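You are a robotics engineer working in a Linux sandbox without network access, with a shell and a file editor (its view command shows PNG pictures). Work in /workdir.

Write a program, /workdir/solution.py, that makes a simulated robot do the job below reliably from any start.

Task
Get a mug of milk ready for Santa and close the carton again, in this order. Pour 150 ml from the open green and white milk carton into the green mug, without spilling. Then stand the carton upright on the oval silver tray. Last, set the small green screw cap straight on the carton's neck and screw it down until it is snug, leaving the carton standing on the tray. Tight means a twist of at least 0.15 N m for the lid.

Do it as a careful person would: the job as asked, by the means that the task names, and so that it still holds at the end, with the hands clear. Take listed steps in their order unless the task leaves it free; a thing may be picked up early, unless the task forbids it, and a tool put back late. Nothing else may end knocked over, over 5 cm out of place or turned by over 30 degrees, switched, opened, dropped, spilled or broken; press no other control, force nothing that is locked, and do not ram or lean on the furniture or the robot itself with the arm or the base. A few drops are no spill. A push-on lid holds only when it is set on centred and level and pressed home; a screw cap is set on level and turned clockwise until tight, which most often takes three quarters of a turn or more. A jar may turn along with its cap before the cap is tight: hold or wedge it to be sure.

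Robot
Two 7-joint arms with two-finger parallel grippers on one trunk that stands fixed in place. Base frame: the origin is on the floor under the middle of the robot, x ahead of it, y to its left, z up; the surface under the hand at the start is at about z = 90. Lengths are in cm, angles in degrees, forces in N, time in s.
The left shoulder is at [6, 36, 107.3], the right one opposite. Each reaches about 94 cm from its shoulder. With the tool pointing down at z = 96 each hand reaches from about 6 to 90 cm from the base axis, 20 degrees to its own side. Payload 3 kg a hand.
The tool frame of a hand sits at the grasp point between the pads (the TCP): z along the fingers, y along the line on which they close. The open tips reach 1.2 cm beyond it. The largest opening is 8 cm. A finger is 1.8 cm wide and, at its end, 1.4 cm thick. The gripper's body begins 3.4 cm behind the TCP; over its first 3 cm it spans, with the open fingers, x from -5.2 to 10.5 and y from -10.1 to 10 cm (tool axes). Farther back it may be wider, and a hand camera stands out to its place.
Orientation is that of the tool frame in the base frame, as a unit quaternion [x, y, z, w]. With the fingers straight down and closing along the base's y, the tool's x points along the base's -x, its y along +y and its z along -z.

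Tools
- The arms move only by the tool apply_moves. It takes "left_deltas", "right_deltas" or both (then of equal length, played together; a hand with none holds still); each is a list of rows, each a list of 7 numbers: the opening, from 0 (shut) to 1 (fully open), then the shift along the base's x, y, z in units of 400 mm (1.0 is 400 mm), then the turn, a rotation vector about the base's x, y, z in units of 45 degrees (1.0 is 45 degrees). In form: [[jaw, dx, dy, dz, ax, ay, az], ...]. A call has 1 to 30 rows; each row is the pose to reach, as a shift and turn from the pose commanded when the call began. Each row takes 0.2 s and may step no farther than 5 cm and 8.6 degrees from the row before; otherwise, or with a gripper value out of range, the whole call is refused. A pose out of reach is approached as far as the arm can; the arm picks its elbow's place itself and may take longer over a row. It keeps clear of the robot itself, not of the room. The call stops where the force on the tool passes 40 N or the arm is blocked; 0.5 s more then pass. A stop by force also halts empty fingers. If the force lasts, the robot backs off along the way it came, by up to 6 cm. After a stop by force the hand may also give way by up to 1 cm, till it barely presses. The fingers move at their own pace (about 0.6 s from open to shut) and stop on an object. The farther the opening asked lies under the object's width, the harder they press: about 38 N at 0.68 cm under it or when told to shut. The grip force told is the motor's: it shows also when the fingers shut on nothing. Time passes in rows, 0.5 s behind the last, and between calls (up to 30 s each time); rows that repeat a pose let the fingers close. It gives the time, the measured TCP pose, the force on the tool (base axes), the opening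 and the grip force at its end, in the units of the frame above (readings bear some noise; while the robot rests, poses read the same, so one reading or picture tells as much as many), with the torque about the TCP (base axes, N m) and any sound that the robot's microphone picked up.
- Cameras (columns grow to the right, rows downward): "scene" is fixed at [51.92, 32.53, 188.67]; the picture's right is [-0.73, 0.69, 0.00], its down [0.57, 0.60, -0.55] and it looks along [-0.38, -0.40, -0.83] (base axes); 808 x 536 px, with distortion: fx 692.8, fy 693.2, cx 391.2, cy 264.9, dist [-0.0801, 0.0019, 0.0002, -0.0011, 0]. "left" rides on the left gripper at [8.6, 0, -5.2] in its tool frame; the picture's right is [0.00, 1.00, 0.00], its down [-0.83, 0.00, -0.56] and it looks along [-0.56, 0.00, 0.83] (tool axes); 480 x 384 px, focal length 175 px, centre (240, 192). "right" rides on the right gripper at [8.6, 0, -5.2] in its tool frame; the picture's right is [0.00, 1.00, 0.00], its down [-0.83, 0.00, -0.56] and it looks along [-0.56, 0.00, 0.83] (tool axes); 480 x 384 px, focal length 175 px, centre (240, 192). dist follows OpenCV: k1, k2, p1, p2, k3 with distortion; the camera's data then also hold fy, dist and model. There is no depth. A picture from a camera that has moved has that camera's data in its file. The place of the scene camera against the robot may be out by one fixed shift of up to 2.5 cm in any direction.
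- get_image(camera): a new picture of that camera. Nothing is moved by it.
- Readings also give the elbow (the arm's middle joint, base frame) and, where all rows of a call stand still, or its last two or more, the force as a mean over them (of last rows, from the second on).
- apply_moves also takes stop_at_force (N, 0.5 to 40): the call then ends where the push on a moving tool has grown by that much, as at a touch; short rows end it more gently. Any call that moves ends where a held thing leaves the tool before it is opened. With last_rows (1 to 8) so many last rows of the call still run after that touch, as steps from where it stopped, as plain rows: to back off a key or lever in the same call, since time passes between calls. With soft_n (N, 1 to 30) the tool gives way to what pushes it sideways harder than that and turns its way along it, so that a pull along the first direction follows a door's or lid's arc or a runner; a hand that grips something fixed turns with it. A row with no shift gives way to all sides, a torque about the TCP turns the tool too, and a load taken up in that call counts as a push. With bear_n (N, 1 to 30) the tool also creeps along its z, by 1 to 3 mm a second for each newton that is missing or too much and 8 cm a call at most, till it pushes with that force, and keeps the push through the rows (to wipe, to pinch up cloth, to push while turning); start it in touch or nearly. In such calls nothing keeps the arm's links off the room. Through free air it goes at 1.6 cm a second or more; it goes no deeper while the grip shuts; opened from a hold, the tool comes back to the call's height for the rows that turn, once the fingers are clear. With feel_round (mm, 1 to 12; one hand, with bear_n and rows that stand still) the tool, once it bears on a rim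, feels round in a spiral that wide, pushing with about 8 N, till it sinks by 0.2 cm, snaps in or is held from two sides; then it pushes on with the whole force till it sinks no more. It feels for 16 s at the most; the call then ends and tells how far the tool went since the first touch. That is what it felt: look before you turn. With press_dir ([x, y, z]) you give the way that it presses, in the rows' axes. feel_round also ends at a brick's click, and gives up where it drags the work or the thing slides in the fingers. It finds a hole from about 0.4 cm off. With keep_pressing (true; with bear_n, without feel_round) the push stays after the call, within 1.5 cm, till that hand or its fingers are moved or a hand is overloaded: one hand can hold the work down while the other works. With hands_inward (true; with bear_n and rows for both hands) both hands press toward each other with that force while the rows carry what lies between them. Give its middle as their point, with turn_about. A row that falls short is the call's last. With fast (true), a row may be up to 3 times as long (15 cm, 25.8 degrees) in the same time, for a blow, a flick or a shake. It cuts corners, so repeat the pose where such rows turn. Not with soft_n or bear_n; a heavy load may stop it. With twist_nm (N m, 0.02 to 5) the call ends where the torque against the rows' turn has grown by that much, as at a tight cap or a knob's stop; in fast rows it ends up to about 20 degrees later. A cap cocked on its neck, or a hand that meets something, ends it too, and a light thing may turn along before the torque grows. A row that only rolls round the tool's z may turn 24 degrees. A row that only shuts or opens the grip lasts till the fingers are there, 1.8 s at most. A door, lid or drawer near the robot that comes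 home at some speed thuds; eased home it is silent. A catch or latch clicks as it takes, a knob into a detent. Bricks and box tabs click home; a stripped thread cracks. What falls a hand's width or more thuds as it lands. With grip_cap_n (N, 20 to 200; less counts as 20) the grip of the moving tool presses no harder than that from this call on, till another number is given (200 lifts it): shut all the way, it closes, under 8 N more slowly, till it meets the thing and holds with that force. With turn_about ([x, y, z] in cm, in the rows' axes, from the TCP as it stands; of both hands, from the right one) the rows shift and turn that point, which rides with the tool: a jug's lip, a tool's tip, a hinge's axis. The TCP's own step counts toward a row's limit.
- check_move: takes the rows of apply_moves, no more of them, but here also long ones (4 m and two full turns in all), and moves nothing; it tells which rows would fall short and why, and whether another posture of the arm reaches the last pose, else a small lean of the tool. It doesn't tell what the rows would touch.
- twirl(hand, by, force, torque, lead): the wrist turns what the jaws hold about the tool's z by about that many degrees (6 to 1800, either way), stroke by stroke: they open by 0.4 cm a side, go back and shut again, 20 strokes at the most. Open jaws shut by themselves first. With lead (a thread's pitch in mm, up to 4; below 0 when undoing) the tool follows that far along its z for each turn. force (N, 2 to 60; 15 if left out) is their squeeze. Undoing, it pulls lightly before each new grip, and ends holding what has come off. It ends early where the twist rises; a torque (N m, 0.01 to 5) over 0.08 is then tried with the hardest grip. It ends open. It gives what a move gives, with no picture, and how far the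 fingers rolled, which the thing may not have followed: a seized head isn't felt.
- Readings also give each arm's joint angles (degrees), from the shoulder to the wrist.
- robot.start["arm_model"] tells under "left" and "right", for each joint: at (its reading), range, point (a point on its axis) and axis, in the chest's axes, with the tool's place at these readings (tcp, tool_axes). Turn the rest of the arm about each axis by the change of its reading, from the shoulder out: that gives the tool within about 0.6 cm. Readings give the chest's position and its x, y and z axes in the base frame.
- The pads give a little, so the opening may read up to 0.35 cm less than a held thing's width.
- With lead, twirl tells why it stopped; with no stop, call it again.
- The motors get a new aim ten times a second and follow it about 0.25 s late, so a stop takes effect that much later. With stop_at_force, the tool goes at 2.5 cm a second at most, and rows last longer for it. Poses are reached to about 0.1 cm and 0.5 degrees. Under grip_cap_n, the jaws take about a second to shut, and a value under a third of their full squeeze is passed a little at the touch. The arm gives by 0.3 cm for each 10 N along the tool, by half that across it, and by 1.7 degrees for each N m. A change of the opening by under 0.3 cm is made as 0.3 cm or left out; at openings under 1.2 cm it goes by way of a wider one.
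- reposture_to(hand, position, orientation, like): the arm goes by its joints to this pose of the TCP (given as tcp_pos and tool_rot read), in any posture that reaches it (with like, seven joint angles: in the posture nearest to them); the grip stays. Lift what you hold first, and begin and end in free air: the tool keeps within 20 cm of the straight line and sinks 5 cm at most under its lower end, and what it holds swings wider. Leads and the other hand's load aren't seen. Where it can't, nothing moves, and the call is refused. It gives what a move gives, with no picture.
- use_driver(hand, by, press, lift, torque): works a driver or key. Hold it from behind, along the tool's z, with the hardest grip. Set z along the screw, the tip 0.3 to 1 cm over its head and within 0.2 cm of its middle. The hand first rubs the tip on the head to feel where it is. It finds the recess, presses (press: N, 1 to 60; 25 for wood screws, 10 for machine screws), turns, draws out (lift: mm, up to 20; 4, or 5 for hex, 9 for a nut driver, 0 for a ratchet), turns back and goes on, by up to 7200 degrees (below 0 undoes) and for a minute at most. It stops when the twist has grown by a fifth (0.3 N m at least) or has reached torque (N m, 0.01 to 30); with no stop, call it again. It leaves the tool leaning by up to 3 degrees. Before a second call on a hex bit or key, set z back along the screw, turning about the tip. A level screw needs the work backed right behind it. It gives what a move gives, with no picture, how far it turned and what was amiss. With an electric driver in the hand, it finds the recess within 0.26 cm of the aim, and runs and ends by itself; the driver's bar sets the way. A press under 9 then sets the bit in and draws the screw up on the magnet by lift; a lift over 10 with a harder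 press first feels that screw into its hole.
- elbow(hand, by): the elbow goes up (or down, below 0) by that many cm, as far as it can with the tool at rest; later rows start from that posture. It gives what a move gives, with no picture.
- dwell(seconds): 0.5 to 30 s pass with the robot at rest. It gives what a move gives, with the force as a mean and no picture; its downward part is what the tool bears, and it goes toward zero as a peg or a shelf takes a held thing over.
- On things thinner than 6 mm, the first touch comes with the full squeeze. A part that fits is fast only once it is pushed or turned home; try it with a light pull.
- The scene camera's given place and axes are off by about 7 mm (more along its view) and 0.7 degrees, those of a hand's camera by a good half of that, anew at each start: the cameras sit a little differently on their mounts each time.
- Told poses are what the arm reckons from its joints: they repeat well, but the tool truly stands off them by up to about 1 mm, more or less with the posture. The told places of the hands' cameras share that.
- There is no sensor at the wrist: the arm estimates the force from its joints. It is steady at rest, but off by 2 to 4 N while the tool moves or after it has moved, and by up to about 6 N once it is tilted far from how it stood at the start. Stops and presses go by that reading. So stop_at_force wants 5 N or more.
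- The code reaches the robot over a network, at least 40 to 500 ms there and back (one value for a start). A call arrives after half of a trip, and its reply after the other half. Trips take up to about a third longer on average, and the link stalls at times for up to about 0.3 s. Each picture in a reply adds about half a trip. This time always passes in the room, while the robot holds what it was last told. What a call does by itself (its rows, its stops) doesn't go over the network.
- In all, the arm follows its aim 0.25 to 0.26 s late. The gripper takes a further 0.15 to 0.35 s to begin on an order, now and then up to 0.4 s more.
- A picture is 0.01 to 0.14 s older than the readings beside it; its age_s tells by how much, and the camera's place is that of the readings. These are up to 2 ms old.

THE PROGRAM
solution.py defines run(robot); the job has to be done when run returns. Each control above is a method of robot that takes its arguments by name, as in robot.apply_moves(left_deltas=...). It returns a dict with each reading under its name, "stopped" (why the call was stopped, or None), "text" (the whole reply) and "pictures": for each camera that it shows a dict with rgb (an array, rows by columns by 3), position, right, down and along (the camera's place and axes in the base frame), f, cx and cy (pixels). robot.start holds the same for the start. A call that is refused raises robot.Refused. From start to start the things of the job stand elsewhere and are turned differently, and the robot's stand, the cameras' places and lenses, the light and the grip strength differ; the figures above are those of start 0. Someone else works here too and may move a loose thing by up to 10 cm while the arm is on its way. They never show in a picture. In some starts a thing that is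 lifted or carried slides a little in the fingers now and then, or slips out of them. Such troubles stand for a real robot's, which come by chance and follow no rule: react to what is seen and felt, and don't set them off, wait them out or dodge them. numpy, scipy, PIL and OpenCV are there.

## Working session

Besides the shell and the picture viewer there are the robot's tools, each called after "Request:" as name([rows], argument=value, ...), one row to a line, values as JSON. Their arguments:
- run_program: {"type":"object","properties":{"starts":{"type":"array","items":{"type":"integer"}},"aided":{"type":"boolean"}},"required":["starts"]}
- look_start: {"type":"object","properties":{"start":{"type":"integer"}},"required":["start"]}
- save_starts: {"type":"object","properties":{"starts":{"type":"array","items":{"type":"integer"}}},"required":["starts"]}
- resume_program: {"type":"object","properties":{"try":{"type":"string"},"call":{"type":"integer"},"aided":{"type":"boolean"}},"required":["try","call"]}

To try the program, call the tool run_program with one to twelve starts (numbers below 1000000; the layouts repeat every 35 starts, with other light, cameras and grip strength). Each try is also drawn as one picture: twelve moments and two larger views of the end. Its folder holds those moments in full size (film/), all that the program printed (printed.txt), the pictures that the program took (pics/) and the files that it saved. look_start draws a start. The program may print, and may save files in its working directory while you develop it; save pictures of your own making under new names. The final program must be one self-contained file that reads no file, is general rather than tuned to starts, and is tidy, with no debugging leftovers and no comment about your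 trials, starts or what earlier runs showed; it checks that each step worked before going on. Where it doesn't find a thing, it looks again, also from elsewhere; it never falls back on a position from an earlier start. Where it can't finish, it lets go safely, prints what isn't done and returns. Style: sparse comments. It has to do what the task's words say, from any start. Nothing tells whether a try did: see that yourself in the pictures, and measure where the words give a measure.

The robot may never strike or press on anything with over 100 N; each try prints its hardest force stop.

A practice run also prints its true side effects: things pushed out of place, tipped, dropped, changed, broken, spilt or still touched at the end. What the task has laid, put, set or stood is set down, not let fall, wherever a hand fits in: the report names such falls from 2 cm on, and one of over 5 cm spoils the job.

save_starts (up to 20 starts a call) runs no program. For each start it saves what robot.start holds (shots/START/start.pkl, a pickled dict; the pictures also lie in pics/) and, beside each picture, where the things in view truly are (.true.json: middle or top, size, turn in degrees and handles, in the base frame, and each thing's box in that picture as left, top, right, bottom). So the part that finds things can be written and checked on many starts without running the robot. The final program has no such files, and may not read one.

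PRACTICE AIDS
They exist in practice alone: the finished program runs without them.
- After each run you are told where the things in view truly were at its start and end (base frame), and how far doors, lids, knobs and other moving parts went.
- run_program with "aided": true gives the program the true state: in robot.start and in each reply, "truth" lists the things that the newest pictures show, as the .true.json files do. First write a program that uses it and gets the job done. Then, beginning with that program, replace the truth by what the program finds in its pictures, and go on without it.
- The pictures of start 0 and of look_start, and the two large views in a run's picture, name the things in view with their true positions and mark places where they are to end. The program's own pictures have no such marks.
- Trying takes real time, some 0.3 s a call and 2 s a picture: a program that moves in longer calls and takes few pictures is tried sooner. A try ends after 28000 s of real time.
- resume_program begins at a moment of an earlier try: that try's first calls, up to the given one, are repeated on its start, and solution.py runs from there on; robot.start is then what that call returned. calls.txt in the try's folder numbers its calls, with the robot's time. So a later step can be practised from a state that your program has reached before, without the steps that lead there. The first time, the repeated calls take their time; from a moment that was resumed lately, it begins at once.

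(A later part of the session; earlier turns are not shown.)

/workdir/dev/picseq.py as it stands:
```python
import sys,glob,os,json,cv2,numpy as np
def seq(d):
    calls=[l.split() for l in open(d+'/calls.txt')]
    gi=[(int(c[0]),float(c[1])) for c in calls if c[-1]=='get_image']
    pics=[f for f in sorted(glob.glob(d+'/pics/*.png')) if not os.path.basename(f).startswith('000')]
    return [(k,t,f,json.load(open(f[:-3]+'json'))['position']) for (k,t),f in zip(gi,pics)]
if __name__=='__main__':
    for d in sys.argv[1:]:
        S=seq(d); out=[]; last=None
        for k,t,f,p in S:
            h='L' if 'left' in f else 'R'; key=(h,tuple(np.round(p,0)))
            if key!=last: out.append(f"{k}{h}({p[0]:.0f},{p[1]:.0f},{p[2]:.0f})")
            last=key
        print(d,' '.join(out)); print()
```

View /workdir/v/a.png

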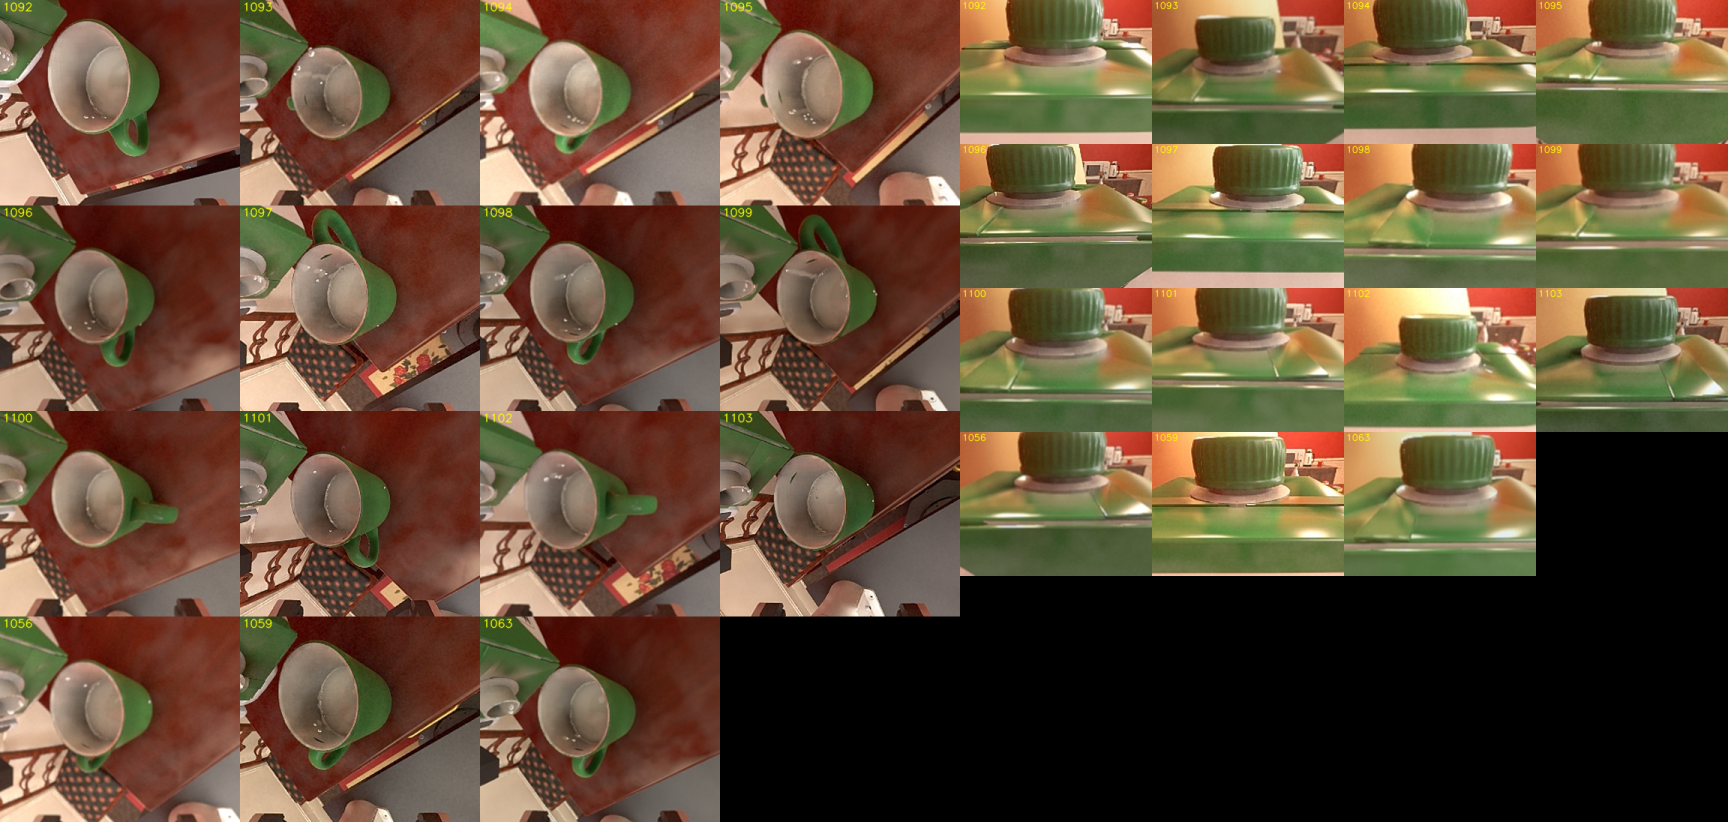

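View /workdir/runs/086_start1101/film.png

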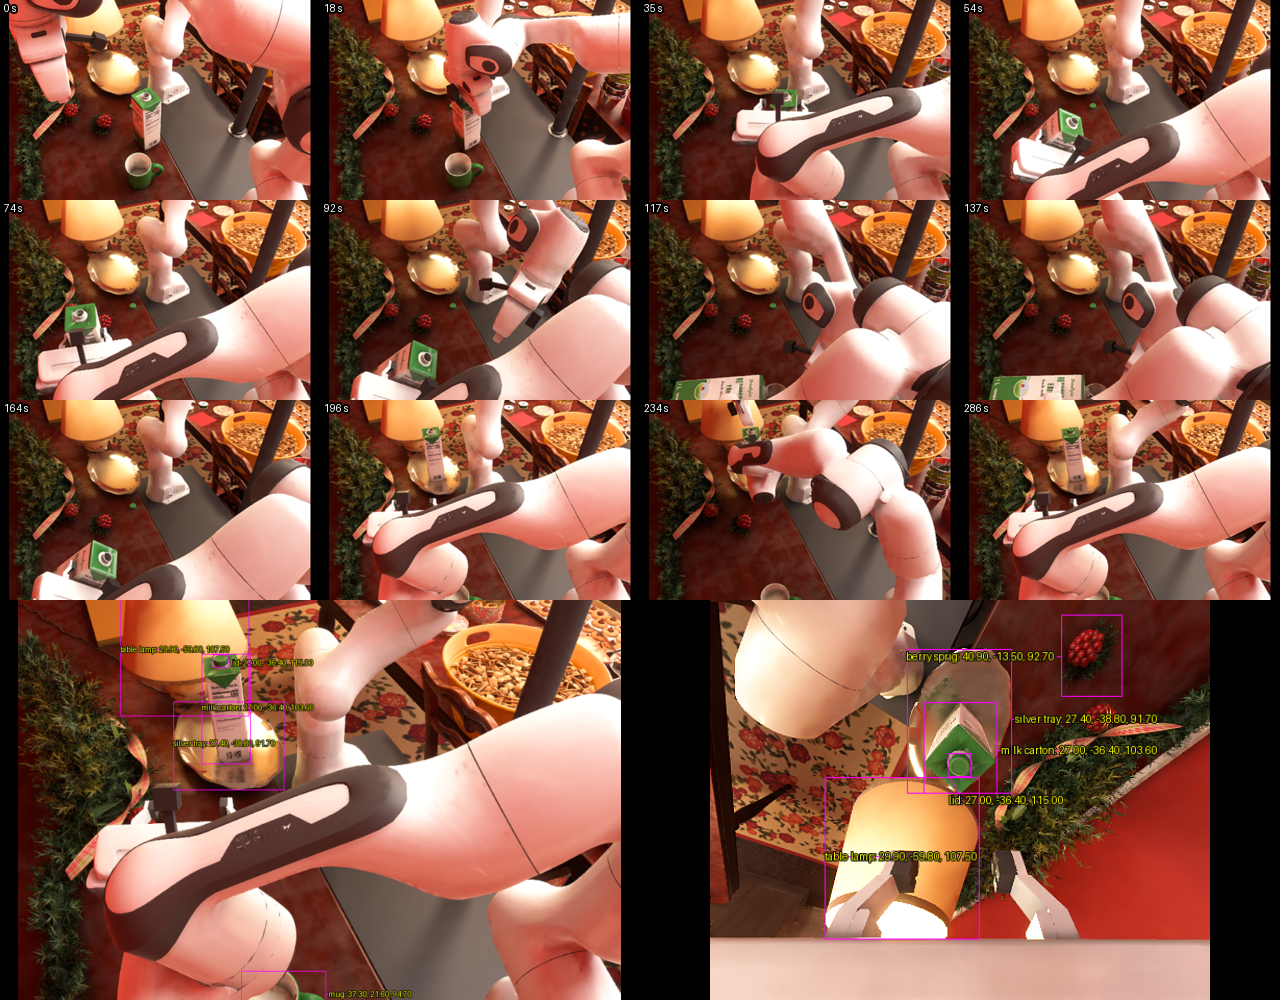

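```bash
cd /workdir && for n in 1093 1095 1102; do python3 dev/picseq.py runs/086_start$n | cut -c1-260; done; python3 dev/picseq.py runs/081_start1085 runs/079_start1056 | grep -o "1[0-9]*R(31,-20,138).*" | cut -c1-330; cmp solution.py final_v4.py && cmp solution.py runs/086_start1103/solution.py && echo "final file = tested file"; grep -n "^import\|^from\|print(" solution.py; grep -c "#" solution.py; cat runs/079_start*/printed.txt runs/08[016]_start*/printed.txt | sort | uniq -c
```

```text
runs/086_start1093 2R(33,-35,146) 5L(31,2,145) 7L(29,10,131) 11L(30,12,129) 13L(30,9,120) 15L(30,8,114) 19L(30,3,117) 21L(30,3,127) 28L(30,3,117) 42L(30,3,127) 45L(41,14,127) 51R(18,-2,126) 53R(23,4,111) 67L(31,16,108) 69R(23,4,111) 70L(31,16,107) 72R(23,4,111

runs/086_start1095 3R(33,-35,146) 6L(31,2,145) 8L(30,23,131) 12L(36,6,129) 14L(34,4,120) 16L(33,4,114) 20L(29,-1,117) 28L(29,-1,127) 31L(43,24,127) 37R(17,13,126) 39R(23,18,111) 40R(23,17,111) 53L(33,28,108) 55R(23,17,111) 56L(33,28,107) 58R(23,18,111) 60R(23,

runs/086_start1102 3R(33,-35,146) 5L(31,2,145) 7L(38,17,131) 9L(30,4,132) 11L(30,3,122) 19L(27,-1,129) 22L(40,11,129) 24L(39,8,120) 26L(39,8,114) 30L(37,2,117) 38L(37,2,127) 41L(50,20,127) 47R(26,6,126) 49R(31,11,111) 63L(40,23,108) 65R(31,11,111) 66L(40,23,10

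144R(31,-20,138) 146R(21,-23,131) 149R(21,-23,111) 153R(21,-23,102) 157R(21,-23,99) 159R(21,-23,102) 161R(21,-23,131) 166R(31,-20,138) 168R(23,-27,131) 171R(23,-27,111) 175R(23,-27,102) 179R(23,-27,99) 181R(23,-27,102) 183R(23,-27,131) 185R(20,-35,131) 187L(31,-15,124) 189L(30,-22,122) 191L(29,-25,116) 195L(28,-30,116) 198R(20,-
150R(31,-20,138) 152R(21,-18,131) 155R(21,-18,111) 159R(21,-18,102) 163R(21,-18,99) 165R(21,-18,102) 170R(31,-20,138) 172R(22,-14,131) 175R(22,-14,111) 179R(22,-14,102) 183R(22,-14,99) 185R(22,-14,102) 187R(22,-14,131) 206R(31,-20,138) 208R(21,-18,131) 211R(21,-18,111) 215R(21,-18,102) 219R(21,-18,99) 221R(21,-18,102) 223R(21,-1
final file = tested file
6:from collections import namedtuple
7:from functools import cached_property
9:import cv2
10:import numpy as np
11:from scipy.spatial.transform import Rotation
1118:            print(f"The mug holds about {self.poured:.0f} ml{excess}.")
1438:                print(f"While letting go: {trouble}.")
1449:            print(f"Stopped: {trouble}. Not done: {', '.join(name for name, _ in steps[done:])}.")
1452:    print("Done.")
17
     39 Done.
      1 The mug holds about 142 ml.
      1 The mug holds about 144 ml.
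      7 The mug holds about 146 ml.
     18 The mug holds about 148 ml.
      8 The mug holds about 150 ml.
      3 The mug holds about 151 ml.
      1 The mug holds about 155 ml.
```

```bash
cd /workdir/dev && python3 - <<'E'
from picseq import seq
import cv2,numpy as np
rows=[]
for d,ks in (('081_start1085',(157,159,161,175)),('079_start1056',(163,165,179,215)),('080_start1070',(158,160,162,185)),('080_start1072',(187,189,191,206))):
    S={s[0]:s for s in seq('/workdir/runs/'+d)}; r=[]
    for k in ks:
        im=cv2.imread(S[k][2])[120:350,70:410].copy(); im=np.clip(255*(im/255.)**.7,0,255).astype(np.uint8)
        cv2.putText(im,f'{d[-4:]} call {k} cam z {S[k][3][2]:.0f}',(3,14),0,.5,(0,255,255),1,cv2.LINE_AA); r.append(im)
    rows.append(np.hstack(r))
cv2.imwrite('/workdir/v/a.png',np.vstack(rows))
E
sed -n '163,171p;187,207p' /workdir/runs/079_start1056/calls.txt | tr '\n' ';'
```

```text
163 233.6 s get_image;164 234.8 s apply_moves;165 235.3 s get_image;166 237.0 s apply_moves;167 239.1 s apply_moves;168 242.0 s apply_moves;169 244.9 s apply_moves;170 245.3 s get_image;171 248.2 s apply_moves;187 271.2 s get_image;188 272.6 s apply_moves;189 276.7 s apply_moves;190 281.0 s apply_moves;191 283.2 s apply_moves;192 285.1 s apply_moves;193 287.2 s apply_moves;194 289.3 s apply_moves;195 292.3 s apply_moves;196 294.4 s apply_moves;197 299.3 s apply_moves;198 304.2 s apply_moves;199 307.4 s apply_moves;200 310.5 s apply_moves;201 312.6 s apply_moves;202 316.0 s apply_moves;203 320.7 s apply_moves;204 322.8 s apply_moves;205 325.6 s apply_moves;206 326.0 s get_image;207 329.3 s apply_moves;
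```

View /workdir/v/a.png

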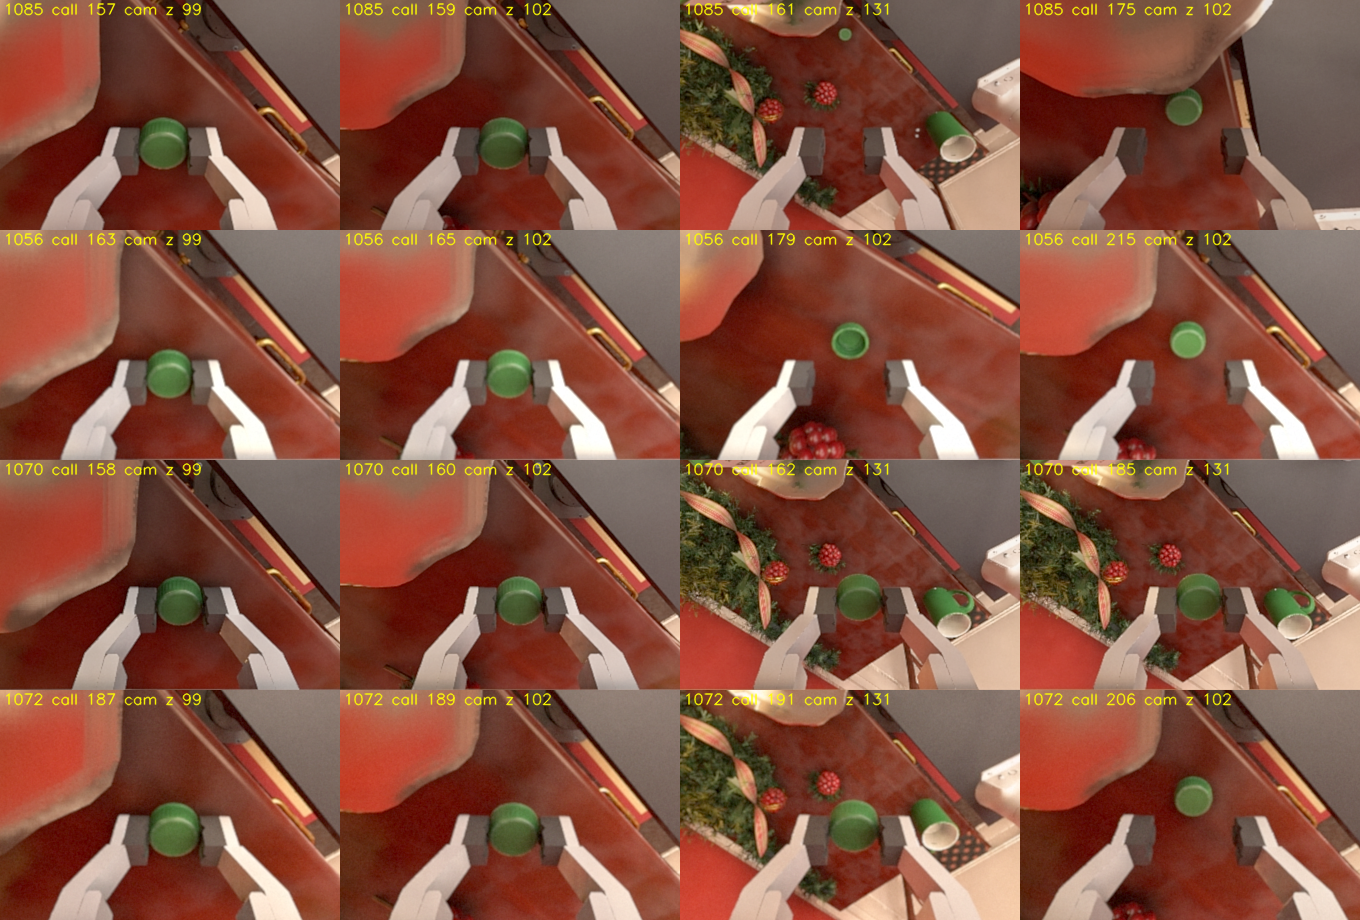

